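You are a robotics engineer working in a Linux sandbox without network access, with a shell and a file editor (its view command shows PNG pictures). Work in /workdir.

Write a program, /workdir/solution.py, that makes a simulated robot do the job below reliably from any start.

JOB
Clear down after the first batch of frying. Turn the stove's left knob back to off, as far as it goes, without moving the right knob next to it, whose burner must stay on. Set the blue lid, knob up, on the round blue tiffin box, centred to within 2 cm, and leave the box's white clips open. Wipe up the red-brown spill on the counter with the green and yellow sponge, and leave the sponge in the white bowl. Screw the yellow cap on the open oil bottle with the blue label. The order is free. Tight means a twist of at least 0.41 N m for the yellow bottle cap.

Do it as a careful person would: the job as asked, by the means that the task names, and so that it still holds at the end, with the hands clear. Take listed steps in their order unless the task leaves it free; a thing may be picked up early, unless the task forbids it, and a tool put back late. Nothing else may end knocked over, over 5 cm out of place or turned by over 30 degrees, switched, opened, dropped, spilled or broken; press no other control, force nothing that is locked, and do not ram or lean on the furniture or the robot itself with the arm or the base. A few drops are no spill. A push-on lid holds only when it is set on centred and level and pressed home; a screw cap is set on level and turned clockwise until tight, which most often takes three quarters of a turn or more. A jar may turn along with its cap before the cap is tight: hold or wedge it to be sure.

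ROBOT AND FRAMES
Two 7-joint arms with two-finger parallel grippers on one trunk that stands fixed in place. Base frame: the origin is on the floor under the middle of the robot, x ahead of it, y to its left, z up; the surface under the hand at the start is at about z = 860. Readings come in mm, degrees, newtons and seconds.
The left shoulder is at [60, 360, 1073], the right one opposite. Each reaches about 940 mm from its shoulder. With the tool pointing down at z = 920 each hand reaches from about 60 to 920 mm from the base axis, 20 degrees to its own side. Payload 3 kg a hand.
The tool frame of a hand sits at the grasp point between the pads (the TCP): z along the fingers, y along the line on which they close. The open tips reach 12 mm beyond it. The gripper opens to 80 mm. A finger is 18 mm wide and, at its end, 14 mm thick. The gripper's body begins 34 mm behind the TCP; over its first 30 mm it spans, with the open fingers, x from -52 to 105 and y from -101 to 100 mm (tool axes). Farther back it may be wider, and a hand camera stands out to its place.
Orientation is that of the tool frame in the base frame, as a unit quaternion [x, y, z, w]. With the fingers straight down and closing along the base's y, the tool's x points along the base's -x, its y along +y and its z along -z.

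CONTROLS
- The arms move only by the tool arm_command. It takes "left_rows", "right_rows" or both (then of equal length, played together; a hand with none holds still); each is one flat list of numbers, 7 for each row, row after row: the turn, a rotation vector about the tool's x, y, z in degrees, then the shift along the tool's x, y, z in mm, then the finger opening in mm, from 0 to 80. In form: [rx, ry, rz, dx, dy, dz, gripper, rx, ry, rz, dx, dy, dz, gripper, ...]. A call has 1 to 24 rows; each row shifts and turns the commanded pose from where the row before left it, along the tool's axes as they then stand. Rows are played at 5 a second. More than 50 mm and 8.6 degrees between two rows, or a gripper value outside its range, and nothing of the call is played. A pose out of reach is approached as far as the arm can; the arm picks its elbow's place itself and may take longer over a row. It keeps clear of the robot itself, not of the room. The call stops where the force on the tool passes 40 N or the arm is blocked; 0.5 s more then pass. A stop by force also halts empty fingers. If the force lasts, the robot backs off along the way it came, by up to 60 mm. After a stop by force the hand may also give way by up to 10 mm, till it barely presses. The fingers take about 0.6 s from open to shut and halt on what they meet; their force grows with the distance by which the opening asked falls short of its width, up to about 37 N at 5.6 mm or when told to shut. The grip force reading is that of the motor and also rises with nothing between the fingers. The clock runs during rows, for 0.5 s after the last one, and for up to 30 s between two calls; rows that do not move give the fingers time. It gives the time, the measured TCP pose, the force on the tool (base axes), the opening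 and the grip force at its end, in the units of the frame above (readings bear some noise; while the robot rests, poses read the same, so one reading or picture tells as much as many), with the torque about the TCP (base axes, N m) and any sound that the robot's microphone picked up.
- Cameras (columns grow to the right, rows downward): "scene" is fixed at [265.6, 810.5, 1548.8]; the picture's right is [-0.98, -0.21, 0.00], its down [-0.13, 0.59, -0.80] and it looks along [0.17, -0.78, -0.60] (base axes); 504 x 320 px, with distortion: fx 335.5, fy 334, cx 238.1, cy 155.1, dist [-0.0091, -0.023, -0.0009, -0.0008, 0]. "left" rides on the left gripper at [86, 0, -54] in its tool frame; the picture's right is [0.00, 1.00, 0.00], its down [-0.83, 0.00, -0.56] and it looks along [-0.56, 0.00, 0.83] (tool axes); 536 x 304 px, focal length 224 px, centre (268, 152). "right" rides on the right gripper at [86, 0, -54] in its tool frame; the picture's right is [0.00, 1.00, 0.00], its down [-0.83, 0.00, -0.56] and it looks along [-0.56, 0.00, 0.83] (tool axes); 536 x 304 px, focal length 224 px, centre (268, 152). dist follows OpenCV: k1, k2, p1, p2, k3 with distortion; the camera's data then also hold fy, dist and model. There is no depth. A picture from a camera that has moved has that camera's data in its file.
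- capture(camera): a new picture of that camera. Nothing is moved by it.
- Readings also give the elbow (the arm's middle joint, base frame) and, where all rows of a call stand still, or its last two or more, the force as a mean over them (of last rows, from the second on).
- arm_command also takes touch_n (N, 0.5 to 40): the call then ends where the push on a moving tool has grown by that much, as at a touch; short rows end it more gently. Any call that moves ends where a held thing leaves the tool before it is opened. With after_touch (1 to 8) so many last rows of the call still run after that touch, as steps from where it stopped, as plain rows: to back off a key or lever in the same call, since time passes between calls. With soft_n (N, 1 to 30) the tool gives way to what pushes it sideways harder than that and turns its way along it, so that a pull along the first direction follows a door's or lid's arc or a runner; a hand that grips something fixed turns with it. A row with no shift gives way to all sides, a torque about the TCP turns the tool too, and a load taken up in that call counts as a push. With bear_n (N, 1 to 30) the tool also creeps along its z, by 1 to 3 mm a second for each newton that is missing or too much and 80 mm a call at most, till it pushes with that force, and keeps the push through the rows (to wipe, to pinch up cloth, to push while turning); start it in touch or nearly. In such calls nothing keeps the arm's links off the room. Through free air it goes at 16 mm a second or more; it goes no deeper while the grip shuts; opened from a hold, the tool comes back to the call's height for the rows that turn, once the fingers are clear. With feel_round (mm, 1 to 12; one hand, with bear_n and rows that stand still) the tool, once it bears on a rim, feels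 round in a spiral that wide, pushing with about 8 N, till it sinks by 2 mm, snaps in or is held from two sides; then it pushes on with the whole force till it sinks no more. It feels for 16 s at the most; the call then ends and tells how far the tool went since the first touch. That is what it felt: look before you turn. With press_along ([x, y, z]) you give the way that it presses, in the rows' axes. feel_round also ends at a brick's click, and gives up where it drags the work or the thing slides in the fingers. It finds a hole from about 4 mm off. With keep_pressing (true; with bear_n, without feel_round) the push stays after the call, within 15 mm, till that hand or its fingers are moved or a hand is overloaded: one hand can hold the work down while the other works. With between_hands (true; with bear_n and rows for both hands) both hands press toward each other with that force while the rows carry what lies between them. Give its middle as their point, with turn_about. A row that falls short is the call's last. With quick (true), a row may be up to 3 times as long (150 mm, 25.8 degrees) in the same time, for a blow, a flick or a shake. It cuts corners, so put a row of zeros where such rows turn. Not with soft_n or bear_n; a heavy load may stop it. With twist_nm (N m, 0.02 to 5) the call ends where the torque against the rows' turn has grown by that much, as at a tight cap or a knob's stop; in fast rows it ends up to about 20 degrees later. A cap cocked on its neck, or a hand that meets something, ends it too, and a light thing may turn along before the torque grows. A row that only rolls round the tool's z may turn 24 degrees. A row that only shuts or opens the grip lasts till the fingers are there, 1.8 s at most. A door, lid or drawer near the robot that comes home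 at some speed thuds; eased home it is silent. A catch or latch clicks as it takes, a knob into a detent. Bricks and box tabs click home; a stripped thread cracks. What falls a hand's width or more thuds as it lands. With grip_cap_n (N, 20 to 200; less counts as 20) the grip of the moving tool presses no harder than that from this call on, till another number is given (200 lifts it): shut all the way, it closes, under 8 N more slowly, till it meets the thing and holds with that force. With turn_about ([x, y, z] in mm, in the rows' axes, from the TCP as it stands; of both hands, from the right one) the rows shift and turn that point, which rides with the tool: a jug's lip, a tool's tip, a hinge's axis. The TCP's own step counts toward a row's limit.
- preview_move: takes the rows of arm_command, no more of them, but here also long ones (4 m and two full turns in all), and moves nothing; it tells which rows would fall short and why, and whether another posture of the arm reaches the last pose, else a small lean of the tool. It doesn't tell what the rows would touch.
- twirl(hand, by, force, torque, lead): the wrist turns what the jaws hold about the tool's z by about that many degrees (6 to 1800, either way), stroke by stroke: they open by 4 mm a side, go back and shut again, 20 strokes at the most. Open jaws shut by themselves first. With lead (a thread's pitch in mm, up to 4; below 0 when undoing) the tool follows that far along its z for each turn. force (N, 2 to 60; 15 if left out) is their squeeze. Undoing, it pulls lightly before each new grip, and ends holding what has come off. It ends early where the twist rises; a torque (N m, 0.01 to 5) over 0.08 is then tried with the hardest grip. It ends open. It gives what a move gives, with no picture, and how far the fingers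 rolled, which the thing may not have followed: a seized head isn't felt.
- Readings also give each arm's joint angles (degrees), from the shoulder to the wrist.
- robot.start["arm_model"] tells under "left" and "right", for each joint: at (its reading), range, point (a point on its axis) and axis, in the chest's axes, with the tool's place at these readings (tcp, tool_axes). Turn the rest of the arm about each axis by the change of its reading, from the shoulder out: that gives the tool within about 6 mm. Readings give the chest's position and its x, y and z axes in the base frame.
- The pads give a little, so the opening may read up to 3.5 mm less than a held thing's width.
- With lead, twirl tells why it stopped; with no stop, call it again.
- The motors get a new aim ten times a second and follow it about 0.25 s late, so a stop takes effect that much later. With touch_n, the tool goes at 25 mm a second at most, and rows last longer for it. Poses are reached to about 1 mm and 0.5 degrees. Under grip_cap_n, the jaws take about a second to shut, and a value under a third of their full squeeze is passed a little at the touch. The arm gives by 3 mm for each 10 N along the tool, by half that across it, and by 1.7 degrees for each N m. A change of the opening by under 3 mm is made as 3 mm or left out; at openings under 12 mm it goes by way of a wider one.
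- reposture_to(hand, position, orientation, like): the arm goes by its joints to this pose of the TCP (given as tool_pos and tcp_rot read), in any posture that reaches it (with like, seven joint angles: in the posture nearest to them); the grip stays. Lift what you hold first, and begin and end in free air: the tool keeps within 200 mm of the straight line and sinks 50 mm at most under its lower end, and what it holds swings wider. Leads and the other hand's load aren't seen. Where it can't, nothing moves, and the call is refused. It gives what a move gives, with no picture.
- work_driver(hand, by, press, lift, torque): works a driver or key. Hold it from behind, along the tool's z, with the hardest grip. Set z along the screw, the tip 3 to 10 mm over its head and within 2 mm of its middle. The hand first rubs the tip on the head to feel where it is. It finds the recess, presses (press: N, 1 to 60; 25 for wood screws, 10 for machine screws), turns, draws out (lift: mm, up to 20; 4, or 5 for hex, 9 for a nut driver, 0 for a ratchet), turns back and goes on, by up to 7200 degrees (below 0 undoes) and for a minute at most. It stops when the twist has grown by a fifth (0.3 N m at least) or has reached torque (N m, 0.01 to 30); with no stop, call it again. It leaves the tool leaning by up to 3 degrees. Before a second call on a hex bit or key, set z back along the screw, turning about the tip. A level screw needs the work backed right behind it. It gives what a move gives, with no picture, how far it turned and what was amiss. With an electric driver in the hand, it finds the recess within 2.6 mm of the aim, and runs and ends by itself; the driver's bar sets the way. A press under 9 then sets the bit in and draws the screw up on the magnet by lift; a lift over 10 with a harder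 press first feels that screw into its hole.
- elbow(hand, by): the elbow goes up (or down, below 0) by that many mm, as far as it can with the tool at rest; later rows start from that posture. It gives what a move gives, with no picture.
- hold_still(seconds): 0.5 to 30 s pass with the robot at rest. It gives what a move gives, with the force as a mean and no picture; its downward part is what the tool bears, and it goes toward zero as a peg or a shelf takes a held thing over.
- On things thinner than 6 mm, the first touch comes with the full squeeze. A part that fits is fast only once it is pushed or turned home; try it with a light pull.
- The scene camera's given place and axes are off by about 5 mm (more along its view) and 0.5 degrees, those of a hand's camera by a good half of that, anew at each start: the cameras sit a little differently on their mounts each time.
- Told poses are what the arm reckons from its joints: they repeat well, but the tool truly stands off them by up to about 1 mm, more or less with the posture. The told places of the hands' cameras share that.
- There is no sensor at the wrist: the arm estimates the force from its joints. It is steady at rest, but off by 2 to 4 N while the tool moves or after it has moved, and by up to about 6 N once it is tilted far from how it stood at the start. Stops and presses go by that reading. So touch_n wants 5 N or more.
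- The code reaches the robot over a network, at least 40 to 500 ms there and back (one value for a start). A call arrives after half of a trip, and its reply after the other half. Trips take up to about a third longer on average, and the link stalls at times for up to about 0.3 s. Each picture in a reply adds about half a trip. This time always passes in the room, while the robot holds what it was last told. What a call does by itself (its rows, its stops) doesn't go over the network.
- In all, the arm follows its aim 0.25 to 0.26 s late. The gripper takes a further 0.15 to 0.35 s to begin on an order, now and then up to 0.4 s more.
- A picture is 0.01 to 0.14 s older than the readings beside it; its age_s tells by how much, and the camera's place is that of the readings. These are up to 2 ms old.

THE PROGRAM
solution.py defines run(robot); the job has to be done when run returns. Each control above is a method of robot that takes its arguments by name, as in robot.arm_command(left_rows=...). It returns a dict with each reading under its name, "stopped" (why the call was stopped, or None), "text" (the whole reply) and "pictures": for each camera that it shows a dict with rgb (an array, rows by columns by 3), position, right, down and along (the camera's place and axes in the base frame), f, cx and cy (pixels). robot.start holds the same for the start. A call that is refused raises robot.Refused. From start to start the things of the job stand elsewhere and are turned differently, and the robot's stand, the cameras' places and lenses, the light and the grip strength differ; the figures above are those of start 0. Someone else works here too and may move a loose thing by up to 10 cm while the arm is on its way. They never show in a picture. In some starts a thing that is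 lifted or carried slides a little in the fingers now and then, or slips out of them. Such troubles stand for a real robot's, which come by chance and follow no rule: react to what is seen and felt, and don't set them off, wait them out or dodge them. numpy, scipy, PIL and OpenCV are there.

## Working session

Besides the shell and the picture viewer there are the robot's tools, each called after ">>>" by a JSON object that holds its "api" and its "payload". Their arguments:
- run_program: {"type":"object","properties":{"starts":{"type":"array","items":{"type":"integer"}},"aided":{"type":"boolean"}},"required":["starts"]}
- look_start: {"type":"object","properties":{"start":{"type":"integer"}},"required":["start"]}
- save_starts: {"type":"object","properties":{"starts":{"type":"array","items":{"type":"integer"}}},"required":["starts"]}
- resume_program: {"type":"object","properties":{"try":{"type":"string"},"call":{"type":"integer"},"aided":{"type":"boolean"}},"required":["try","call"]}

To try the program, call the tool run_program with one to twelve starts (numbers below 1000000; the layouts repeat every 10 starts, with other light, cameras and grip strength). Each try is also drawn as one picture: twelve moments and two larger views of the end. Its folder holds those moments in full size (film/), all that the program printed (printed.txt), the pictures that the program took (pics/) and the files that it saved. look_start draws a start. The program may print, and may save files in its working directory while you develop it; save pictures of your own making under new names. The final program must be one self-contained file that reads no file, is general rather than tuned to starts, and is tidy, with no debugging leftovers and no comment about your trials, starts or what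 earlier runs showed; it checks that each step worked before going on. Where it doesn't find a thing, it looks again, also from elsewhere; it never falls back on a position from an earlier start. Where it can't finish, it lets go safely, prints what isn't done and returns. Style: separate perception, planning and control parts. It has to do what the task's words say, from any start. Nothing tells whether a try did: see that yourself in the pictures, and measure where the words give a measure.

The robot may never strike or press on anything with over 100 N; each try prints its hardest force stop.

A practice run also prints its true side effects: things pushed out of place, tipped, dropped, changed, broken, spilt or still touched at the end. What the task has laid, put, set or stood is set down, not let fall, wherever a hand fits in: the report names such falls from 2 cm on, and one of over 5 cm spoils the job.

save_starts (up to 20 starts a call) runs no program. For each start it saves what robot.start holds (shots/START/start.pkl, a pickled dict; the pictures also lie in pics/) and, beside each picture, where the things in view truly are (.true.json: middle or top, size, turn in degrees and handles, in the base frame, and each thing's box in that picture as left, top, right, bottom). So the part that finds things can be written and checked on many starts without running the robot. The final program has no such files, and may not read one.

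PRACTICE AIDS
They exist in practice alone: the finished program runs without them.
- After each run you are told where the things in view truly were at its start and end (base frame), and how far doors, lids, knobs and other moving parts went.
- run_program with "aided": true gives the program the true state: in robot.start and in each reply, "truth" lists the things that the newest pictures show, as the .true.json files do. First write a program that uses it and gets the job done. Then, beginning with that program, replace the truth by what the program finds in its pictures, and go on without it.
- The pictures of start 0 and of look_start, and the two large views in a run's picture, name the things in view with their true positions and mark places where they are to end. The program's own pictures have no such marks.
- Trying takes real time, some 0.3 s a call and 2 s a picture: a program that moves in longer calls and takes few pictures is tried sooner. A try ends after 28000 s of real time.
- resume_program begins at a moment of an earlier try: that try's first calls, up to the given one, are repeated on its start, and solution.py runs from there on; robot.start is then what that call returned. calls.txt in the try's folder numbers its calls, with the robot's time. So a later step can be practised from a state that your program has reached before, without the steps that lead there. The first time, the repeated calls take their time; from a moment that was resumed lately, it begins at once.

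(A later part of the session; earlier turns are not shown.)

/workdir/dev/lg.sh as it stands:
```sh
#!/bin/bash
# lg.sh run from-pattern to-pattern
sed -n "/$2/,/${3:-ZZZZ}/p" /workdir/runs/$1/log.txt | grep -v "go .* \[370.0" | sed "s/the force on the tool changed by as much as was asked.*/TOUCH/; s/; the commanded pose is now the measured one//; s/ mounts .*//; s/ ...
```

```bash
cd /workdir; W=230 dev/lg.sh 048_start300 "= slides" "ZZZ" | grep -v "shot\|note [lcsb][iapo][dpow][^ ]* " | cut -c1-200 | sed -n 1,75p
```

```text
===== slides after call 34
   note box [626.8,214.9,860.5] 189  err [0.8,-1.1,0.5]
   note bottle [405.9,-117.9,860.5] 0  err [-0.1,-0.9,0.5]
   go right merit 20 [582.5,162,938.5] yaw 140 tilt 0 [44,39,0,53,0,87,-95]
37 t71 repos r n0  [582.5,162,1125.6] gap 80.0 0.0 F [-1,0,0] q [45,38,0,53,0,87,-95] 
   note box [625,214.9,860.5] 313  err [-1,-1.1,0.5]
39 t73 r n5  [580.5,161.8,1018.4] gap 40.0 0.1 F [-0,3,1] q [44,37,0,71,0,70,-94] 
   note box [625.5,215.1,860.5] 66  err [-0.5,-0.9,0.5]
41 t75 r n2  [580.8,162.4,970.8] gap 40.0 0.1 F [-0,2,0] q [44,39,0,74,0,65,-94] 
   note box [625.7,215.9,860.5] 67  err [-0.3,-0.1,0.5]
43 t77 r n1  [581.1,163.2,971.1] gap 40.0 0.2 F [0,2,0] q [44,40,0,74,0,65,-94] 
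44 t79 r n8 {'touch_n': 10} [581.1,163.2,938.3] gap 40.0 0.3 F [-0,0,1] q [45,41,0,76,0,61,-94] 
45 t80 r n1 {'grip_cap_n': 200.0} [581.4,163.2,938.6] gap 5.6 41.6 F [0,0,1] q [45,41,0,76,0,61,-94] 
46 t82 r n3  [581.4,162.8,943.2] gap 5.6 42.1 F [-1,1,-4] q [45,41,0,75,0,62,-94] 
47 t86 r n16 {'touch_n': 15} [513.6,201.9,944.8] gap 5.6 42.0 F [1,-0,-2] q [50,38,1,81,0,60,-88] 
48 t87 r n4  [513.2,201.2,939.4] gap 5.6 42.4 F [-1,2,0] q [50,38,1,82,0,59,-88] 
49 t88 r n1 {'grip_cap_n': 200.0} [513.1,201.4,938.4] gap 29.6 0.1 F [-0,2,1] q [50,38,1,82,0,59,-88] 
50 t90 r n1 {'grip_cap_n': 200.0} [513.1,201.4,938.3] gap 39.7 0.0 F [-0,2,1] q [50,38,1,82,0,59,-88] 
   note box [557.5,254.9,860.5] 67  err [2.5,1.9,0.5]
51 t91 r n6  [513,200.3,1019] gap 39.7 0.1 F [-0,1,-1] q [49,33,1,77,-1,68,-88] 
52 t94 r n3  [512.7,199.8,1125.3] gap 39.7 0.1 F [-1,1,-1] q [21,42,50,62,-30,88,-75] 
53 t97 repos r n0  [369.8,-310,1290.2] gap 39.7 0.0 F [1,2,0] q [7,-32,0,116,2,108,7] 
   note box [556.5,251.3,860.5] 190  err [1.5,-1.7,0.5]
   note bottle [406,-118.3,860.5] 0  err [0,-1.3,0.5]
   go left merit 27 [404.5,-112.5,964] yaw 105 tilt 85 [43,-30,0,150,124,38,45]
56 t103 repos l n0  [378.2,-16.7,1185.4] gap 80.0 0.1 F [-1,0,2] q [42,-30,1,150,125,39,45] 
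   note bottle [406.4,-116.2,860.5] 0  err [0.4,0.8,0.5]
58 t106 l n9  [379.4,-13.9,972] gap 80.0 0.1 F [-2,0,3] q [38,-1,-1,157,138,66,15] 
   note bottle [406.1,-117,860.5] 0  err [0.1,0,0.5]
60 t108 l n2  [388.9,-55.5,968.8] gap 80.0 0.1 F [-2,1,1] q [40,4,1,150,142,64,14] 
   note bottle [406.3,-117.4,860.5] 0  err [0.3,-0.4,0.5]
62 t109 l n2  [396.8,-81.2,966.3] gap 80.0 0.0 F [-1,0,1] q [41,7,2,146,144,62,14] 
63 t112 l n8 {'touch_n': 10} [405.5,-111.7,964] gap 80.0 0.1 F [-2,-0,1] q [42,11,3,141,146,60,14] 
64 t113 l n1 {'grip_cap_n': 200.0} [404.8,-111.8,963.8] gap 58.4 42.5 F [-1,0,1] q [42,11,4,141,147,60,14] 
65 t115 l n3  [404.8,-111.6,968.6] gap 58.4 42.3 F [-1,1,-4] q [42,10,4,141,146,60,14] 
66 t118 l n16 {'touch_n': 15} [485,-112.1,969.6] gap 58.4 42.1 F [-1,2,-4] q [41,17,-1,130,138,59,21] 
67 t120 l n4  [484.8,-112.2,964] gap 58.4 41.8 F [-3,1,-1] q [41,18,-1,130,138,60,20] 
68 t121 l n1 {'grip_cap_n': 200.0} [484.8,-112.2,963.2] gap 70.4 0.0 F [-3,-0,1] q [41,18,-1,130,138,60,20] 
69 t122 l n1 {'grip_cap_n': 200.0} [484.8,-112.2,963.2] gap 80.0 0.1 F [-3,-0,1] q [41,18,-1,130,138,60,20] 
   note bottle [486,-118.3,860.5] 0  err [0,-1.3,0.5]
70 t124 l n7  [459.6,-14.5,971.6] gap 80.0 0.1 F [-2,-2,1] q [35,7,-4,145,131,66,20] 
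71 t126 l n4  [459.2,-15.3,1125.1] gap 80.0 0.0 F [-1,0,0] q [36,-13,-2,144,122,51,39] 
72 t130 repos l n0  [369.4,310,1291.4] gap 80.0 0.0 F [-1,1,0] q [8,-32,0,115,1,108,8] 
   note box [556.3,251.5,860.5] 190  err [1.3,-1.5,0.5]
   note bottle [485.7,-119,860.5] 0  err [-0.3,-2,0.5]
===== put back what was in the way after call 74
   note box [556.4,251.7,860.5] 190  err [1.4,-1.3,0.5]
   note bottle [485.9,-118.8,860.5] 0  err [-0.1,-1.8,0.5]
   go left merit 27 [512.1,304.5,938.5] yaw 40 tilt 0 [6,-18,0,129,0,68,46]
77 t137 repos l n0  [511.9,304.9,1125.3] gap 80.0 0.1 F [-2,1,-1] q [6,-18,0,130,0,68,47] 
   note box [555.8,252.2,860.5] 189  err [0.8,-0.8,0.5]
79 t139 l n5  [510.9,305.2,1018.5] gap 40.0 0.0 F [-2,0,0] q [6,-12,0,140,0,51,46] 
   note box [555.7,252.5,860.5] 313  err [0.7,-0.5,0.5]
81 t140 l n2  [511.2,306.2,970.4] gap 40.0 0.2 F [-2,0,0] q [5,-7,1,143,0,43,46] 
   note box [556.7,251.3,860.5] 92  err [1.7,-1.7,0.5]
83 t142 l n1  [511.8,304.3,970.4] gap 40.0 0.0 F [-1,-0,0] q [5,-7,1,143,0,43,46] 
84 t144 l n8 {'touch_n': 10} [512.6,304.3,938.3] gap 40.0 0.0 F [-0,-0,1] q [5,-3,1,144,0,38,47] 
85 t145 l n1 {'grip_cap_n': 200.0} [512.7,304.3,938.6] gap 3.8 41.7 F [-0,-1,2] q [5,-3,1,144,0,38,46] 
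86 t146 l n3  [512.2,304.5,943.7] gap 3.8 41.8 F [0,-1,-2] q [5,-4,1,144,0,39,47] 
87 t150 l n16 {'touch_n': 15} [582.7,267.6,944.2] gap 3.8 42.4 F [-0,-1,-3] q [7,7,2,129,0,43,50] 
88 t152 l n4  [582.6,267.6,939.3] gap 3.8 41.3 F [-2,-1,-1] q [7,7,2,130,0,42,50] 
89 t153 l n1 {'grip_cap_n': 200.0} [582.7,267.5,938.2] gap 29.8 0.1 F [-1,0,-0] q [7,7,2,130,0,41,50] 
90 t154 l n1 {'grip_cap_n': 200.0} [582.7,267.6,938.1] gap 39.8 0.1 F [-2,-0,-0] q [7,7,2,130,0,41,50] 
   note box [626.8,214.9,860.5] 92  err [1.8,-3.1,0.5]
91 t156 l n6  [582.1,268.1,1017.8] gap 39.8 0.1 F [-2,0,-1] q [7,0,2,126,0,53,50] 
92 t157 l n3  [582.3,268.3,1125.2] gap 39.8 0.0 F [-1,-1,-2] q [7,-5,2,116,0,68,49] 
93 t159 repos l n0  [369.4,310.3,1290.7] gap 39.8 0.1 F [-1,0,-1] q [7,-32,0,115,1,108,7] 
   note box [625.3,215.8,860.5] 190  err [0.3,-2.2,0.5]
   note bottle [485.1,-118.4,860.5] 0  err [-0.9,-1.4,0.5]
   note box [625.5,216.1,860.5] 190  err [0.5,-1.9,0.5]
   note bottle [485.7,-118.7,860.5] 0  err [-0.3,-1.7,0.5]
   go right merit 12 [488.3,-124.1,964] yaw -65 tilt 85 [-7,7,0,112,67,115,53]
98 t165 repos r n0  [530.6,-214.1,1184.7] gap 39.7 0.0 F [-2,-0,4] q [-4,7,-3,112,67,115,53] 
   note bottle [483.5,-118.8,860.5] 0  err [-2.5,-1.8,0.5]
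100 t169 r n9  [527.6,-213.6,973] gap 79.5 0.0 F [-0,1,6] q [-6,26,0,116,61,103,32] 
```

View /workdir/runs/048_start300/film.png

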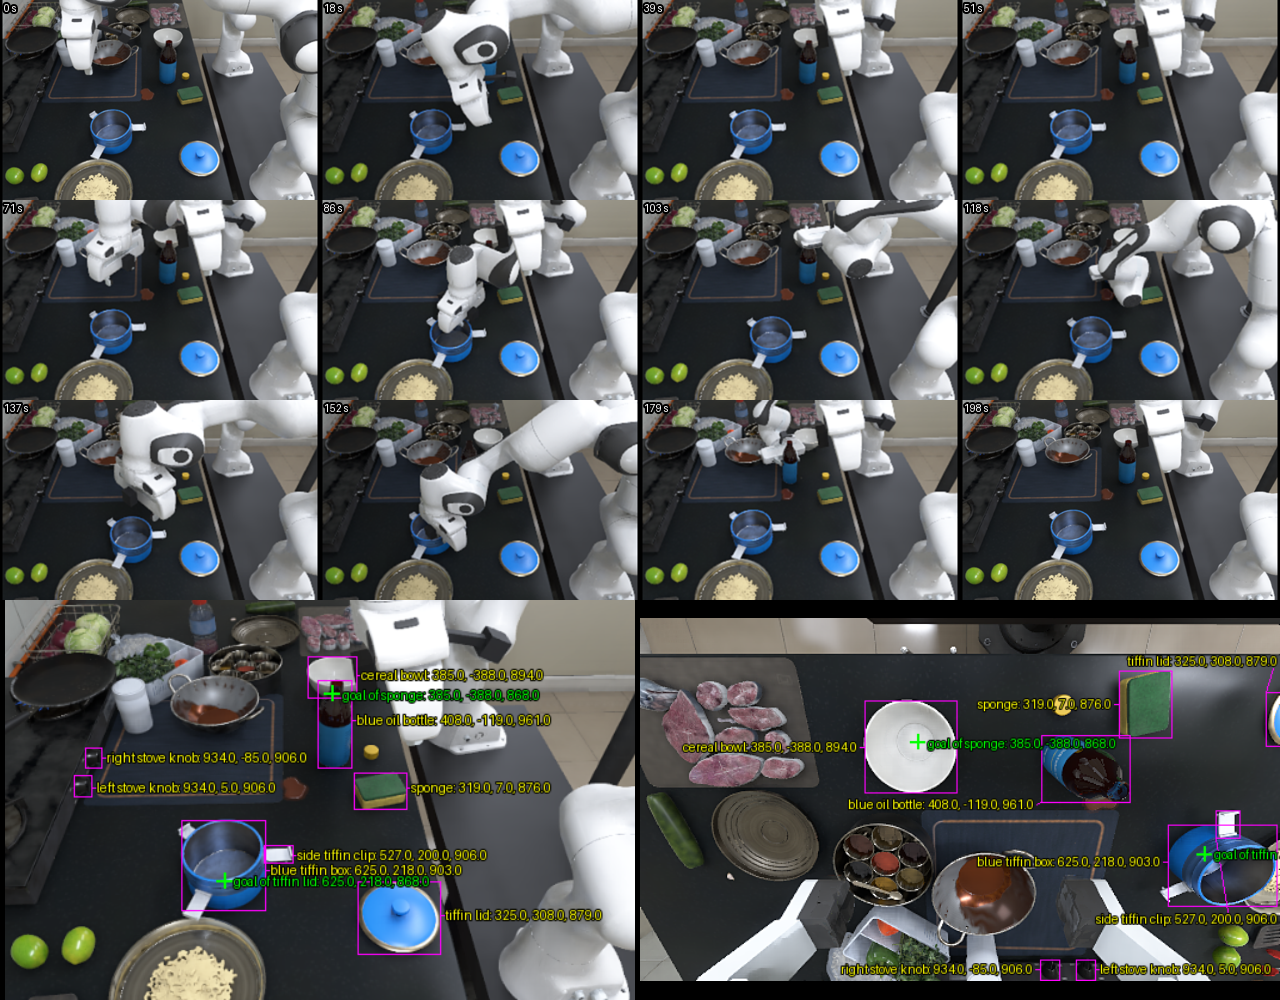

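```bash
cd /workdir && ls && wc -l src/*.py && cat dev/build.sh && ls dev
```

```text
dev
pics
runs
shots
solution.py
solution_047.py
src
src_v037
src_v047
start0
   18 src/00_head.py
   56 src/10_geometry.py
   81 src/15_things.py
   87 src/20_view.py
  204 src/22_fit.py
  108 src/24_counter.py
   68 src/26_stove.py
  126 src/30_model.py
  393 src/35_planner.py
  153 src/40_control.py
  269 src/50_job.py
  279 src/60_steps.py
 1842 total
cd /workdir; cat src/*.py dev/hook.py > solution.py
python - "$@" <<'P' >> solution.py
import sys,pickle
print('_MODEL =',repr(pickle.load(open('shots/0/start.pkl','rb'))['arm_model']))
for a in sys.argv[1:]: print(a)
P
python -m pyflakes solution.py 2>/dev/null | head; python -c "import ast;ast.parse(open('/workdir/solution.py').read())"
a.png
b.png
base.py
build.sh
cal1.py
cal2.py
cal3.py
cal4.py
cal_017.pkl
cal_018_start1.pkl
cols.py
ctl0.py
data.py
e1.py
e2.py
e3.py
e4.py
end0.png
end1.png
exp.sh
exp_knob.py
exp_wipe.py
f2.py
fake.py
geo.py
hands.png
hold_explore.py
hook.py
k2.py
k3.py
k3_0.pk
k3_100.pk
kin.py
knob_opt.py
lg.sh
lib.py
lint.py
m.py
m2.py
m3.py
mk.sh
mock.py
mont.py
mounts.pk
o1.txt
o2.txt
rooms.pk
rs.py
scenes0.png
scenes1.png
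sub.py
summ.py
t1.py
t10.py
t11.py
t12.py
t13.py
t14.py
t15.py
t16.py
t17.py
t18.py
t19.py
t2.py
t20.py
t21.py
t22.py
t23.py
t24.py
t25.py
t26.py
t3.py
t30.py
t4.py
t5.py
t6.py
t7.py
t8.py
t9.py
topview.py
wipetest.sh
```

```bash
cd /workdir && cat src/00_head.py src/10_geometry.py src/15_things.py src/30_model.py
```

```text
"""Clear down after frying: stove knob off, spill wiped, cap screwed on, lid on the tiffin box.

Parts: geometry, perception (pictures -> places), planning (places -> poses that are clear),
control (poses -> robot calls) and the job itself. Units are mm, degrees and newtons.
"""
import contextlib
import copy
import itertools
import re
from collections import namedtuple

import cv2
import numpy as np
from scipy import ndimage
from scipy.optimize import least_squares
from scipy.spatial.distance import cdist
from scipy.spatial.transform import Rotation

# ======================================================================================
# Geometry
# ======================================================================================

X, Y, Z = np.eye(3)
HANDS = ("left", "right")
Pose = namedtuple("Pose", "p R")


def unit(v):
    v = np.asarray(v, float)
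    return v / np.linalg.norm(v)


def turn(axis, degrees):
    return Rotation.from_rotvec(unit(axis) * np.radians(degrees)).as_matrix()


def heading(degrees):
    return np.array([np.cos(np.radians(degrees)), np.sin(np.radians(degrees))])


def bearing(v):
    return float(np.degrees(np.arctan2(v[1], v[0])))


def wrap(degrees, period=360.0):
    return (degrees + period / 2) % period - period / 2


def distance(a, b):
    return float(np.linalg.norm(np.subtract(a, b)))


def angle_between(R, other):
    return float(np.degrees(Rotation.from_matrix(R.T @ other).magnitude()))


def at(xy, z):
    return np.array([xy[0], xy[1], z], float)


def facing(yaw=0.0, pitch=0.0, roll=0.0):
    """Tool axes: fingers down with the camera toward the robot, then rolled about the
    fingers, pitched forward and yawed."""
    return turn(Z, yaw) @ turn(Y, -pitch) @ np.diag([-1.0, 1.0, -1.0]) @ turn(Z, roll)


def shifted(pose, by):
    return Pose(pose.p + by, pose.R)


def backed(pose, by):
    return Pose(pose.p - by * pose.R[:, 2], pose.R)


# ======================================================================================
# The things of the job: their shapes, with heights counted from where they stand
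# ======================================================================================

Thing = namedtuple("Thing", "name p yaw lean", defaults=(np.zeros(2),))  # The lean is a level rotation vector.
Shape = namedtuple("Shape", "colour points fill posts")
Post = namedtuple("Post", "radius height out toward", defaults=(0.0, 0.0))


def rings(*profile):
    """Points on level circles, each given by its radius and height."""
    return np.array([[*(r * heading(a)), h] for r, h in profile for a in range(0, 360, 6)])


def box_points(xs, ys, zs, spacing=14.0):
    """Points on the faces of a box."""
    axes = [np.linspace(a, b, 2 + int((b - a) / spacing)) for a, b in (xs, ys, zs)]
    grid = np.stack(np.meshgrid(*axes, indexing="ij"), -1)
    skin = np.ones(grid.shape[:3], bool)
    skin[1:-1, 1:-1, 1:-1] = False
    return grid[skin]


def slab(length, width, height, corner):
    """Points of a block with rounded upright edges."""
    inner = np.array([length / 2 - corner, width / 2 - corner])
    return np.array([[*(inner * np.sign(heading(a)) + corner * heading(a)), h]
                     for h in (0, height) for a in np.arange(7.5, 360, 15)])


CLIPS = np.array([0, 124, 236])  # The directions in which the box's open clips stand out.
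CLIP_POSTS = [Post(radius, 61, out, clip + aside)
              for clip in CLIPS for radius, out, aside in ((20, 92, 0), (11, 113, -3.5), (11, 113, 3.5))]

# The points span the coloured part, of which at least the share "fill" shows that colour.
# The posts are upright cylinders that together enclose the whole thing.
SHAPES = {
    "box": Shape("blue", rings((68.2, 2), (70.7, 85.3)), 0.05, [Post(70, 86)] + CLIP_POSTS),
    "lid": Shape("blue", rings((61, 10.8)), 0.8, [Post(70, 19), Post(15, 38)]),
    "bottle": Shape("blue", rings((36.4, 7.3), (36.4, 115.6)), 0.7,
                    [Post(36, 135), Post(32, 156), Post(26, 172), Post(17, 207)]),
    "cap": Shape("yellow", rings((16.6, 1), (16.6, 16.4)), 0.75, [Post(17, 17)]),
    "sponge": Shape("sponge", slab(92, 64, 32, 6), 0.75, [Post(37, 32, out) for out in (-22, 0, 22)]),
    "bowl": Shape("white", rings((30, 0), (56, 25), (67, 46), (74.4, 68.2)), 0.88, [Post(75, 68)]),
}


def height_of(name):
    return max(post.height for post in SHAPES[name].posts)


def radius_of(name):
    return max(post.out + post.radius for post in SHAPES[name].posts)


def tipping(thing):
    return Rotation.from_rotvec(at(thing.lean, 0), degrees=True).as_matrix()


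def set_out(points, thing):
    return points @ (tipping(thing) @ turn(Z, thing.yaw)).T + thing.p


def posts_of(thing):
    """The place, radius and top of each post."""
    return [(thing.p[:2] + post.out * heading(thing.yaw + post.toward), post.radius, thing.p[2] + post.height)
            for post in SHAPES[thing.name].posts]


def hulls(thing):
    """Convex sets of points that together enclose the thing."""
    if thing.name == "sponge":
        return [set_out(box_points((-46, 46), (-32, 32), (0, 32)), thing)]
    return [set_out(rings((radius, 0), (radius, height))[::2] + at(out * heading(toward), 0), thing)
            for radius, height, out, toward in SHAPES[thing.name].posts]


def bulk(thing):
    return np.vstack(hulls(thing))


# ======================================================================================
# Planning: the robot's body and what it has to keep clear of
# ======================================================================================

def specks(points):
    """The points as balls (x, y, z, radius) of no size."""
    return np.c_[points, np.zeros(len(points))]


HAND_BODY = np.vstack([
    specks(box_points((-20, 20), (-101, 101), (-100, -34))),
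    specks(box_points((-52, -30), (-20, 20), (-84, -44))),
    [[92, 0, -66, 20], [65, 0, -78, 9], [45, 0, -88, 9]],
    [[0, 68, -126, 25], [0, -95, -113, 13], [0, -68, -118, 12]],
    [[32 * np.cos(a), 32 * np.sin(a), -116, 13] for a in np.arange(0, 6.2, 0.52)],
    [[0, 0, -z, 46] for z in (150, 175, 200, 225, 250)],
])


def finger_balls(gap):
    one = [[x, gap / 2 + y, z, 7] for x in (-3, 3) for y, z in ((7, 5), (8, -6), (14, -17), (19, -28))]
    return np.vstack([one, np.multiply(one, [1, -1, 1, 1])])


def finger_hulls(gap):
    one = np.array([[x, gap / 2 + y, z] for x in (-10, 10) for y, z in ((0, 13), (15, 13), (5, -34), (30, -34))])
    return [one, one * [1, -1, 1]]


def placed(balls, pose):
    return np.c_[balls[:, :3] @ pose.R.T + pose.p, balls[:, 3]]


class ArmModel:
    """Forward and inverse kinematics of one arm, and its shape as a set of balls."""

    def __init__(self, start, hand):
        model = start["arm_model"][hand]
        chest_axes = np.array(start["chest axes"])
        self.rest = np.array(model["at"])
        self.limits = np.array(model["range"])
        self.points = np.array(model["point"]) @ chest_axes + start["chest position"]
        self.axes = np.array([unit(a) for a in np.array(model["axis"]) @ chest_axes])
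        self.tool = Pose(np.array(model["tcp"]) @ chest_axes + start["chest position"],
                         Rotation.from_matrix((np.array(model["tool_axes"]) @ chest_axes).T).as_matrix())
        self.shoulder = self.points[0]

    def forward(self, q):
        steps = Rotation.from_rotvec(self.axes * np.radians(q - self.rest)[:, None]).as_matrix()
        R, t = np.eye(3), np.zeros(3)
        points, axes = np.empty((7, 3)), np.empty((7, 3))
        for i, step in enumerate(steps):
            points[i], axes[i] = R @ self.points[i] + t, R @ self.axes[i]
            t = t + R @ (self.points[i] - step @ self.points[i])
            R = R @ step
        return Pose(R @ self.tool.p + t, R @ self.tool.R), points, axes

    def follow(self, pose, q):
        """Joint angles for a pose, reached from q with the third joint kept; None if there are none."""
        q = np.array(q, float)
        low, high = self.limits[:, 0] + 5, self.limits[:, 1] - 5
        low[3] = 38.0
        last = np.inf
        for i in range(40):
            now, points, axes = self.forward(q)
            miss = np.r_[(pose.p - now.p) / 300, Rotation.from_matrix(pose.R @ now.R.T).as_rotvec()]
            size = np.abs(miss).max()
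            if size < 1e-3:
                return q
            if i > 8 and size > 0.98 * last:
                break
            last = size
            J = np.vstack([np.cross(axes, now.p - points).T / 300, axes.T])
            J[:, 2] = 0
            step = J.T @ np.linalg.solve(J @ J.T + 1e-4 * np.eye(6), miss)
            q = np.clip(q + np.degrees(step) * min(1, 0.5 / np.abs(step).max()), low, high)
        return None

    def posture(self, pose, swivel=0.0):
        """Joint angles for a pose with the elbow up; None if it is out of reach that way."""
        reach = pose.p - 200 * pose.R[:, 2] - self.shoulder
        side = np.sign(self.axes[0, 2])
        q = np.array([side * bearing(reach), 10.0, swivel, 110.0, 0.0, 70.0, 0.0])
        for _ in range(2):
            now = self.forward(q)[0]
            tip = Rotation.align_vectors([pose.R[:, 2]], [now.R[:, 2]])[0].as_matrix()
            roll = bearing((pose.R.T @ tip @ now.R)[:, 0])
            spin = np.sign(self.forward(q)[2][6] @ now.R[:, 2])
            middle = self.limits[6].mean()
            q[6] = middle + wrap(q[6] - spin * roll - middle)
            found = self.follow(pose, q)
            if found is not None:
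                return found
            q[[1, 3, 5]] = 40.0, 70.0, 50.0
        return None

    def links(self, q):
        """The balls of the upper arm, forearm and wrist."""
        pose, points, axes = self.forward(q)
        elbow, wrist, across = points[3], points[5], axes[5]
        back = axes[4] * np.sign(axes[4] @ (elbow - wrist))
        balls = [[*(points[1] + t * (points[2] - points[1])), 68] for t in (0.3, 0.55, 0.8)]
        balls += [[*(elbow + t * axes[3]), 62] for t in (-50, 0, 50)]
        balls += [[*(wrist + b * back - s * across), r] for b, s, r in (
            (330, 0, 62), (280, 0, 60), (230, 0, 60), (185, 45, 54), (140, 75, 38), (100, 85, 38), (55, 90, 42),
            (0, 78, 56), (0, 35, 52), (0, -12, 54))]
        balls.append([*((wrist + pose.p - 207 * pose.R[:, 2]) / 2), 48])
        return np.array(balls)

    def trace(self, poses, swivel):
        """Joint angles for each of several poses that follow one another; None if one is out of reach."""
        joints = [self.posture(poses[0], swivel)]
        for pose in poses[1:]:
            if joints[-1] is not None:
                joints.append(self.follow(pose, joints[-1]))
        return None if joints[-1] is None else joints


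def post_clearance(balls, xy, radius, top):
    """Least distance between a set of balls, or each of several sets, and an upright cylinder."""
    out = np.sqrt((balls[..., 0] - xy[0]) ** 2 + (balls[..., 1] - xy[1]) ** 2) - radius
    up = balls[..., 2] - top
    gap = np.where((out > 0) & (up > 0), np.sqrt(out ** 2 + up ** 2), np.maximum(out, up))
    return (gap - balls[..., 3]).min(-1)
```

```bash
cd /workdir && cat src/35_planner.py
```

```text
# ======================================================================================
# Planning: poses for each part of the job
# ======================================================================================

Plan = namedtuple("Plan", "poses joints merit")
Load = namedtuple("Load", "name offset points")
Grip = namedtuple("Grip", "height out wide shut force gaps leans")

CRUISE = 265.0            # Height of the TCP over the counter at which a hand clears everything.
HOVER, NEAR = 80.0, 32.0  # How far before a grasp the last two looks are taken.
BACK_OUT = 60.0           # How far a hand draws back from what it has set down.
LEAST_CLEARANCE, FAIR_MERIT, AMPLE_CLEARANCE = 5.0, 9.0, 28.0
SWIVELS = (0, -15, 15, -30, 30, -50, 50)  # Of the elbow, from the top.
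CLUTTER_HEIGHT, CLUTTER_FRINGE = 100.0, 45.0
LID_SEAT, CAP_SEAT, NECK_TOP, SPONGE_SEAT = 81.0, 193.0, 202.5, 19.0
# Where a thing is held (up and out from its foot), the openings asked before and in the grasp, the greatest force,
# the openings that tell of a hold, and how the hand may lean from upright.
GRIPS = {"lid": Grip(32.0, 0.0, 60.0, 0.0, 200.0, (22, 50), (0, 10, -10, 20, -20, 28, -28)),
         "cap": Grip(14.5, 0.0, 56.0, 0.0, 25.0, (27, 50), (0, 12, -12, 25, -25, 38, -38)),
         "sponge": Grip(24.0, 0.0, 80.0, 32.0, 25.0, (25, 50), (0, 12, -12, 25, -25, 38, -38)),
         "box": Grip(78.0, 69.0, 40.0, 0.0, 200.0, (-1, 15), (0, 10, -10, 20, -20)),
         "bottle": Grip(103.0, 0.0, 80.0, 0.0, 200.0, (50, 76), (85,))}
SPONGE_SOLE = np.array([50.0, 26.0])  # Half the length and width of the sponge while the fingers pinch its waist.
SPONGE_BALLS = np.array([[x, y, -16, 16] for x in np.linspace(-37, 37, 7) for y in (-16, 0, 16)])
LAPS = np.array([size * np.clip(1.3 * heading(a), -1, 1) for size in (10, 20, 20) for a in range(0, 360, 45)] + [(0, 0)])


class Scene:
    """What is known of the room."""

    def __init__(self, counter):
        self.counter = counter
        self.things = {}
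        self.done_with = set()
        self.homes = {}
        self.ground = np.empty((0, 2))
        self.spill, self.rubbed = None, False
        self.knob = None
        self.tried = []
        self.bare_room = self.clutter_room = WORKSPACE.room(np.zeros(WORKSPACE.xy.shape[:2], bool))

    def note(self, thing):
        self.things[thing.name] = thing
        self.ground = np.vstack([self.ground, bulk(thing)[::5, :2]])

    def put_away(self, name):
        self.things.pop(name, None)
        self.done_with.add(name)

    def misgivings(self, pose):
        """How much a grasp is like those that were tried at that place before, and so did not work."""
        return sum(max(15 - angle_between(pose.R, old.R) / 4, 0) for old in self.tried if distance(pose.p, old.p) < 20)

    def levels(self, name):
        """The heights at which a thing may stand."""
        return [self.counter] + [self.counter + LID_SEAT] * (name == "lid")

    def allows(self, thing):
        """The lid is either on the box or beside it; the box's own blue wall can pass for a lid inside it."""
        if thing.name != "lid" or thing.lean.any() or "box" not in self.things:
            return True
        return (distance(thing.p[:2], self.things["box"].p[:2]) < 90) == (thing.p[2] > self.counter + LID_SEAT / 2)


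def held_as(thing, pose):
    return Load(thing.name, (thing.p - pose.p) @ pose.R, (bulk(thing) - pose.p) @ pose.R)


def slid(load, by):
    """The load after it has slid up between the fingers."""
    return Load(load.name, load.offset - by * Z, load.points - by * Z)


def load_pose(load, p, R):
    """The pose of the hand that brings the foot of its load to p."""
    return Pose(p - R @ load.offset, R)


def merit_of(*plans):
    return max((plan.merit for plan in plans if plan), default=-np.inf)


def margin_of(plans, least):
    """How far the best of the plans is from the least merit that will do (0) toward the greatest (1)."""
    return (merit_of(*plans) - least) / (AMPLE_CLEARANCE - least)


def nearest(arms, p):
    return min(arms, key=lambda arm: distance(arm.model.shoulder, p))


def yawed(R, steps=10):
    return [turn(Z, yaw) @ R for yaw in range(0, 360, steps)]


def thickest(stains):
    """A sample of the stains round the place where they lie thickest."""
    stains = stains[::1 + len(stains) // 150]
    near = cdist(stains, stains) < 55
    return stains[near[near.sum(1).argmax()]]


def dabbing(stains, spots, R):
    """Some of the spots for the sponge, such that each stain gets well under it. Also gives the share of the stains
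    that stick out from under the first dab, and the share that all of them miss."""
    inside = (SPONGE_SOLE - np.abs((stains - spots[:, None]) @ R[:2, :2])).min(-1)
    soaked, left, dabs = np.clip(inside / 22, 0, 1), np.ones(len(stains)), []
    while not dabs or len(dabs) < 6 and (soaked * left).max() > 0.25:
        best = (soaked @ left ** 2).argmax()
        dabs.append(best)
        left = left * (1 - soaked[best])
    return spots[dabs], (inside[dabs[0]] < 4).mean(), left.mean()


def rubbing(middle, spots, R):
    """The spots that come nearest to the laps round the middle."""
    return spots[cdist(middle + LAPS @ R[:2, :2].T, spots).argmin(1)]


def knob_pose(knob, R, gap, ahead, right, up):
    """The pose that brings the front edge of the right fingertip to that place, counted from the bar's front."""
    return Pose(knob + (ahead - BAR_STANDOFF, -right, up) - R @ (-9, -7 - gap / 2, 12), R)


class Planner:
    def __init__(self, scene):
        self.scene = scene

    def overhead(self, pose, extra=0.0):
        return Pose(at(pose.p, max(pose.p[2], self.scene.counter + CRUISE + extra)), pose.R)

    def clearance(self, balls, ignore=()):
        """Least distance between a set of balls, or each of several sets, and the things of the job."""
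        return np.min([np.full(balls.shape[:-2], np.inf)]
                      + [post_clearance(balls, *post) for thing in self.scene.things.values()
                         if thing.name not in ignore for post in posts_of(thing)], axis=0)

    def clutter_clearance(self, balls):
        """Like clearance, for other things, of which neither the edge nor the height is known well."""
        beside = WORKSPACE.lookup(self.scene.clutter_room, balls) - CLUTTER_FRINGE
        return float((np.maximum(beside, balls[:, 2] - self.scene.counter - CLUTTER_HEIGHT) - balls[:, 3]).min())

    def merit(self, body, fingers, ignore, other_arm=None):
        everything = np.vstack([body, fingers])
        clear = min(self.clearance(everything, ignore), 2 * ((body[:, 2] - body[:, 3]).min() - self.scene.counter))
        if other_arm is not None:
            clear = min(clear, (cdist(body[:, :3], other_arm[:, :3]) - body[:, 3:] - other_arm[:, 3]).min())
        if clear < LEAST_CLEARANCE:
            return -np.inf
        return min(clear, AMPLE_CLEARANCE) + 0.3 * min(self.clutter_clearance(everything) - 10, 0)

    def choose(self, arm, options, ignore=(), gap=80.0, swivels=SWIVELS):
        """The best plan among options (penalty, poses): within reach, clear of things, and easy on the wrist."""
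        fingers, other_arm, ranked, best = finger_balls(gap), arm.other.parked, [], None
        for penalty, poses in options:
            hands, tips = (np.vstack([placed(balls, pose) for pose in poses]) for balls in (HAND_BODY, fingers))
            ranked.append((self.merit(hands, tips, ignore) - penalty, penalty, poses, hands, tips))
        ranked.sort(key=lambda entry: -entry[0])
        for bound, penalty, poses, hands, tips in ranked:
            for rank, swivel in enumerate(swivels):
                if bound - rank <= merit_of(best):
                    break
                joints = arm.model.trace(poses, swivel)
                if joints is None:
                    continue
                strain = max(abs(q[6] - arm.model.limits[6].mean()) for q in joints) - 100
                merit = self.merit(np.vstack([hands, *map(arm.model.links, joints)]), tips, ignore, other_arm) \
                    - penalty - rank - 0.15 * max(strain, 0)
                if merit > merit_of(best):
                    best = Plan(poses, joints, merit)
                if arm.load:
                    break
        return best

    def choose_loaded(self, arm, options, ignore=(), gap=None):
        """Like choose, for a hand that carries something and so keeps its elbow as it is, as far as it can."""
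        options = [(penalty + angle_between(arm.pose.R, poses[0].R) / 57, poses) for penalty, poses in options]
        return self.choose(arm, options, ignore, gap or GRIPS[arm.load.name].wide, arm.joints[2] * np.array([1, 0.5, 0]))

    def reach(self, arm, pose):
        return self.choose(arm, [(0, [pose])])

    def tour(self, arm, poses):
        """Plans for those of the poses that are within reach, in the order that turns the wrist least."""
        return sorted(filter(None, (self.reach(arm, pose) for pose in poses)), key=lambda plan: -plan.joints[0][6])

    def lookout(self, arm, x=370.0, outward=310.0, height=430.0, yaw=0.0):
        """A pose from which the hand's camera overlooks the counter. The first one is the arm's resting place."""
        side = np.sign(arm.model.shoulder[1])
        return self.reach(arm, Pose(np.array([x, side * outward, self.scene.counter + height]), facing(yaw, -12)))

    def views_round(self, arm, thing):
        """Poses that show a thing from several sides, slants and heights."""
        sights = [(yaw, 0, CRUISE - 10) for yaw in (0, 270, 180, 90)]
        sights += [(0, 25, 290), (180, 25, 290), (0, -25, 290), (0, 0, 400)]
        poses = [backed(Pose(thing.p, facing(yaw, pitch)), back) for yaw, pitch, back in sights]
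        return self.tour(arm, poses)

    def views_of_sides(self, arm, thing):
        """Poses round a thing from which the camera looks in at its sides."""
        poses = [Pose(thing.p + at(-130 * heading(yaw), CRUISE), facing(yaw, pitch))
                 for yaw, pitch in zip(range(0, 360, 40), itertools.cycle((0, 12)))]
        return self.tour(arm, poses)

    def view_over(self, arm, thing):
        """A pose from which the camera looks down on a thing."""
        return self.choose(arm, [(abs(yaw) / 30 + abs(pitch + 10), [Pose(thing.p + CRUISE * Z, facing(yaw, pitch))])
                                 for yaw in range(-60, 61, 30) for pitch in (-10, 0, 10)])

    def carry(self, arm, pose, joints):
        """The way to a pose for a hand with a load, as low as the things on the counter allow."""
        start, load = arm.pose, specks(arm.load.points[::2])
        count = 2 + int(max(distance(start.p[:2], pose.p[:2]) / 25, np.abs(joints - arm.joints).max() / 7))
        postures = [arm.joints + t * (joints - arm.joints) for t in np.linspace(0, 1, count)]
        reached = [arm.model.forward(q)[0] for q in postures]
        axes = [start.R] + [r.R for r in reached[1:-1]] + [pose.R]
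        for z in np.arange(min(start.p[2], pose.p[2]), self.scene.counter + CRUISE + 60, 20):
            way = [Pose(at(p, z), R) for p, R in zip(np.linspace(start.p, pose.p, count), axes)]
            balls = np.vstack([np.vstack([placed(np.vstack([HAND_BODY, load]), step),
                                          arm.model.links(q) + np.r_[step.p - r.p, 0]])
                               for step, q, r in zip(way, postures, reached)])
            if min(self.clearance(balls), self.clutter_clearance(balls) + 20) > 20:
                break
        return way + [pose]

    def stand_by(self, arm):
        """Where a hand with a load is out of the other's way."""
        place = np.array([400.0, 330.0 * np.sign(arm.model.shoulder[1]), self.scene.counter + CRUISE + 40])
        return self.choose_loaded(arm, [(0, [Pose(place, R)]) for R in yawed(arm.pose.R)])

    def from_above(self, thing, upright):
        grip, tip = GRIPS[thing.name], tipping(thing)
        yaws = (thing.yaw, thing.yaw + 180) if thing.name == "sponge" else range(0, 360, 10)
        for yaw, pitch in itertools.product(yaws, (0,) if upright else grip.leans):
            R = facing(yaw, pitch)
            spot = (grip.height - 4 + 0.08 * abs(pitch)) * Z + grip.out * R[:, 1]
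            pose = backed(Pose(thing.p + tip @ spot, tip @ R), 4)
            hover = backed(pose, HOVER)
            yield (0.5 * abs(pitch) + abs(wrap(yaw)) / 90,
                   [self.overhead(Pose(hover.p, R)), hover, backed(pose, NEAR), pose])

    def from_the_side(self, arm, thing):
        """From the arm's own side, nearly level and with the camera on top."""
        grip, inward = GRIPS[thing.name], -90 * np.sign(arm.model.shoulder[1])
        for off, pitch in itertools.product(range(-45, 46, 5), grip.leans):
            pose = backed(Pose(thing.p + grip.height * Z, facing(inward + off, pitch, 180)), 6)
            before = backed(pose, 100)
            yield abs(off) / 15, [self.overhead(before, 60), before, backed(pose, 58), pose]

    def grasp(self, arm, thing, upright=False, to=None):
        """Overhead, hovering, near and round the thing; if it is to be slid to a place, such that it can be."""
        options = []
        for penalty, poses in self.from_the_side(arm, thing) if thing.name == "bottle" else self.from_above(thing, upright):
            after = [] if to is None else [shifted(pose, to - thing.p) for pose in reversed(poses)]
            options.append((penalty + self.scene.misgivings(poses[-1]), poses + after))
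        plan = self.choose(arm, options, (thing.name,), GRIPS[thing.name].wide, SWIVELS[:5] if upright else SWIVELS)
        return plan and plan._replace(poses=plan.poses[:4])

    def slider(self, arms, thing, to):
        """The arm that can best slide a thing straight to that place; None if neither can or others are in the way."""
        way = np.array([[*(xy + shift), self.scene.counter, radius] for xy, radius, _ in posts_of(thing)
                        for shift in np.linspace(0, (to - thing.p)[:2], 10)])
        if self.clearance(way, (thing.name,)) < 0:
            return None
        merits = {arm: plan.merit for arm in arms if (plan := self.grasp(arm, thing, to=to))}
        return max(merits, key=merits.get, default=None)

    def has_room(self, thing):
        """Whether a thing would stand on the bare counter there, apart from the others."""
        posts = np.array([[*xy, self.scene.counter, radius] for xy, radius, _ in posts_of(thing)])
        return (WORKSPACE.lookup(self.scene.bare_room, posts) > posts[:, 3]).all() \
            and self.clearance(posts, (thing.name,)) > 15

    def supposing(self, thing):
        """A planner for the scene as it would be if a thing stood there."""
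        scene = copy.copy(self.scene)
        scene.things = {**scene.things, thing.name: thing}
        return Planner(scene)

    def way_made(self, arms, margin):
        """A thing as it should stand for an action to have room, if it is in the way and can be slid there.
        Given a planner, the function margin tells the margin of its plans for that action."""
        if margin(self) > 0:
            return None
        things = self.scene.things
        blockers = [things[name] for name in GRIPS if name in things
                    and margin(self.supposing(things[name]._replace(p=things[name].p - 1000 * Z))) > 0]
        best, best_margin = None, 0.0
        for size, thing, toward in itertools.product((40, 80, 130, 190), blockers, range(0, 360, 30)):
            moved = thing._replace(p=thing.p + at(size * heading(toward), 0))
            gained = margin(self.supposing(moved)) if self.has_room(moved) else 0.0
            if gained > best_margin and self.slider(arms, thing, moved.p):
                best, best_margin = moved, gained
            if best_margin > 0.5:
                break
        return best

    def helper(self, arm, thing, upright):
        """The arm that had better set a thing on a freer spot before this one grasps it; None if there is no need."""
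        direct = self.grasp(arm, thing, upright)
        if direct and direct.merit > FAIR_MERIT:
            return None
        ways = [(direct.merit + 6, None)] if direct else []
        ways += [(plan.merit, helper) for helper in (arm, arm.other) if (plan := self.grasp(helper, thing))]
        return max(ways, key=lambda way: way[0], default=(0, None))[1]

    def put(self, arm, foot, ignore=(), hover=40.0):
        """To set the load down at foot, from above, such that the hand can back out and rise."""
        options = []
        for R in yawed(arm.pose.R):
            pose = load_pose(arm.load, foot, R)
            out = backed(pose, BACK_OUT)
            options.append((0, [shifted(pose, hover * Z), self.overhead(out), out, pose]))
        return self.choose_loaded(arm, options, ignore)

    def put_in_bowl(self, arm, bowl):
        """Like put, but the hand may lean to reach, and its body stays over the rim."""
        options = []
        for R, lean in itertools.product(yawed(arm.pose.R), (0, 10, -10, 20, -20, 28, -28)):
            pose = load_pose(arm.load, bowl.p + SPONGE_SEAT * Z, R @ turn(Y, lean))
            body = placed(HAND_BODY, pose)
            pose = shifted(pose, max(0, bowl.p[2] + height_of("bowl") + 6 - (body[:, 2] - body[:, 3]).min()) * Z)
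            options.append((0.3 * abs(lean), [shifted(pose, 95 * Z), pose]))
        return self.choose_loaded(arm, options, ("bowl",))

    def put_aside(self, arm, taker):
        """To set the load on a bare spot among the things of the job, where the taker can grasp it upright."""
        scene, name, best = self.scene, arm.load.name, None
        radius = radius_of(name)
        ground = cv2.convexHull(scene.ground.astype(np.float32))
        spots = [at(xy, scene.counter) for xy in WORKSPACE.xy[::7, ::7][scene.bare_room[::7, ::7] > radius + 12]
                 if cv2.pointPolygonTest(ground, tuple(xy), True) > radius]
        spots = [spot for spot in spots if self.clearance(np.array([[*spot, radius]])) > 25
                 and self.clearance(np.array([[*(spot + 60 * Z), 60]])) > 25]
        for spot in sorted(spots, key=lambda spot: distance(spot[:2], arm.pose.p[:2]))[:60]:
            plan = self.put(arm, spot)
            again = plan and self.grasp(taker, Thing(name, spot, bearing(plan.poses[-1].R[:, 0])), True)
            if again and min(plan.merit, again.merit) > merit_of(best):
                best = plan._replace(merit=min(plan.merit, again.merit))
                if best.merit > AMPLE_CLEARANCE - 9:
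                    break
        return best

    def wipe(self, arm, stains):
        """Over the landing place, on each dab and along the laps; an empty hand is tried as if it held the sponge.

        The soft sponge may brush things and slip under the tip of a clip. It comes down and goes up at the landing
        place, where no clip is over it."""
        stains, level = thickest(stains), Pose(GRIPS["sponge"].height * Z, facing())
        load = arm.load or held_as(Thing("sponge", np.zeros(3), 0.0), level)
        middle, hand = at(stains.mean(0), self.scene.counter), np.vstack([HAND_BODY, finger_balls(40)])
        grid = Chart((-55, -55), (56, 56), 5.0).xy.reshape(-1, 2)
        grid = grid[np.argsort(np.linalg.norm(grid, axis=1))]
        shifts = np.pad(grid, ((0, 0), (0, 2)))[:, None]
        options = []
        for R in yawed(level.R, 15):
            pose = load_pose(load, middle, R)
            room, sponge_room = (self.clearance(balls + shifts, ("sponge",))
                                 for balls in (placed(hand, pose), placed(SPONGE_BALLS, Pose(middle, R))))
            to_wipe, to_land = (grid[(room > 8) & (sponge_room > least)] for least in (-7, 7))
            if len(to_land):
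                dabs, sticking_out, missed = dabbing(stains - middle[:2], to_wipe, R)
                spots = (to_land[cdist(dabs[:1], to_land).argmin()], *dabs, *rubbing(dabs.mean(0), to_wipe, R))
                landing, *poses = (shifted(pose, at(spot, 0)) for spot in spots)
                if missed < 0.8:
                    options.append((50 * sticking_out + 80 * missed, [shifted(landing, 45 * Z), *poses]))
        if arm.load:
            return self.choose_loaded(arm, options, gap=40)
        return self.choose(arm, options, ("sponge",), 40, (0,))

    def wiper(self, arms, stains):
        """The arm that gets at the stains best, with the least setting aside of the sponge; None if neither does."""
        sponge, bowl = self.scene.things["sponge"], self.scene.things["bowl"]
        worth = {arm: plan.merit - 8 * (bool(self.helper(arm, sponge, True)) + (arm is not nearest(arms, bowl.p)))
                 for arm in arms if (plan := self.wipe(arm, stains))}
        return max(worth, key=worth.get, default=None)

    def knob(self, arm, knob):
        """Overhead, before the panel, and along the finger's way to the bar and round it; and the opening for it."""
        plans = []
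        for gap in (80, 55, 35):
            options = []
            for yaw, pitch in itertools.product((0, -4, 5, 10), (42, 46, 38)):
                R = facing(yaw, pitch)
                before = knob_pose(knob, R, gap, -95, 10, 60)
                way = [knob_pose(knob, R, gap, *place)
                       for place in ((-68, 8, 40), (-41, 5, 20), (-14, 0, 0), (4, -14, 10), (4, 16, -3))]
                penalty = abs(yaw) / 2 + abs(pitch - 42) + (80 - gap) / 15
                options.append((penalty, [self.overhead(before, -20), before, *way]))
            plans.append((self.choose(arm, options, gap=gap, swivels=(-15, -5, -25, 5, 20)), gap))
        return max(plans, key=lambda entry: merit_of(entry[0]))
```

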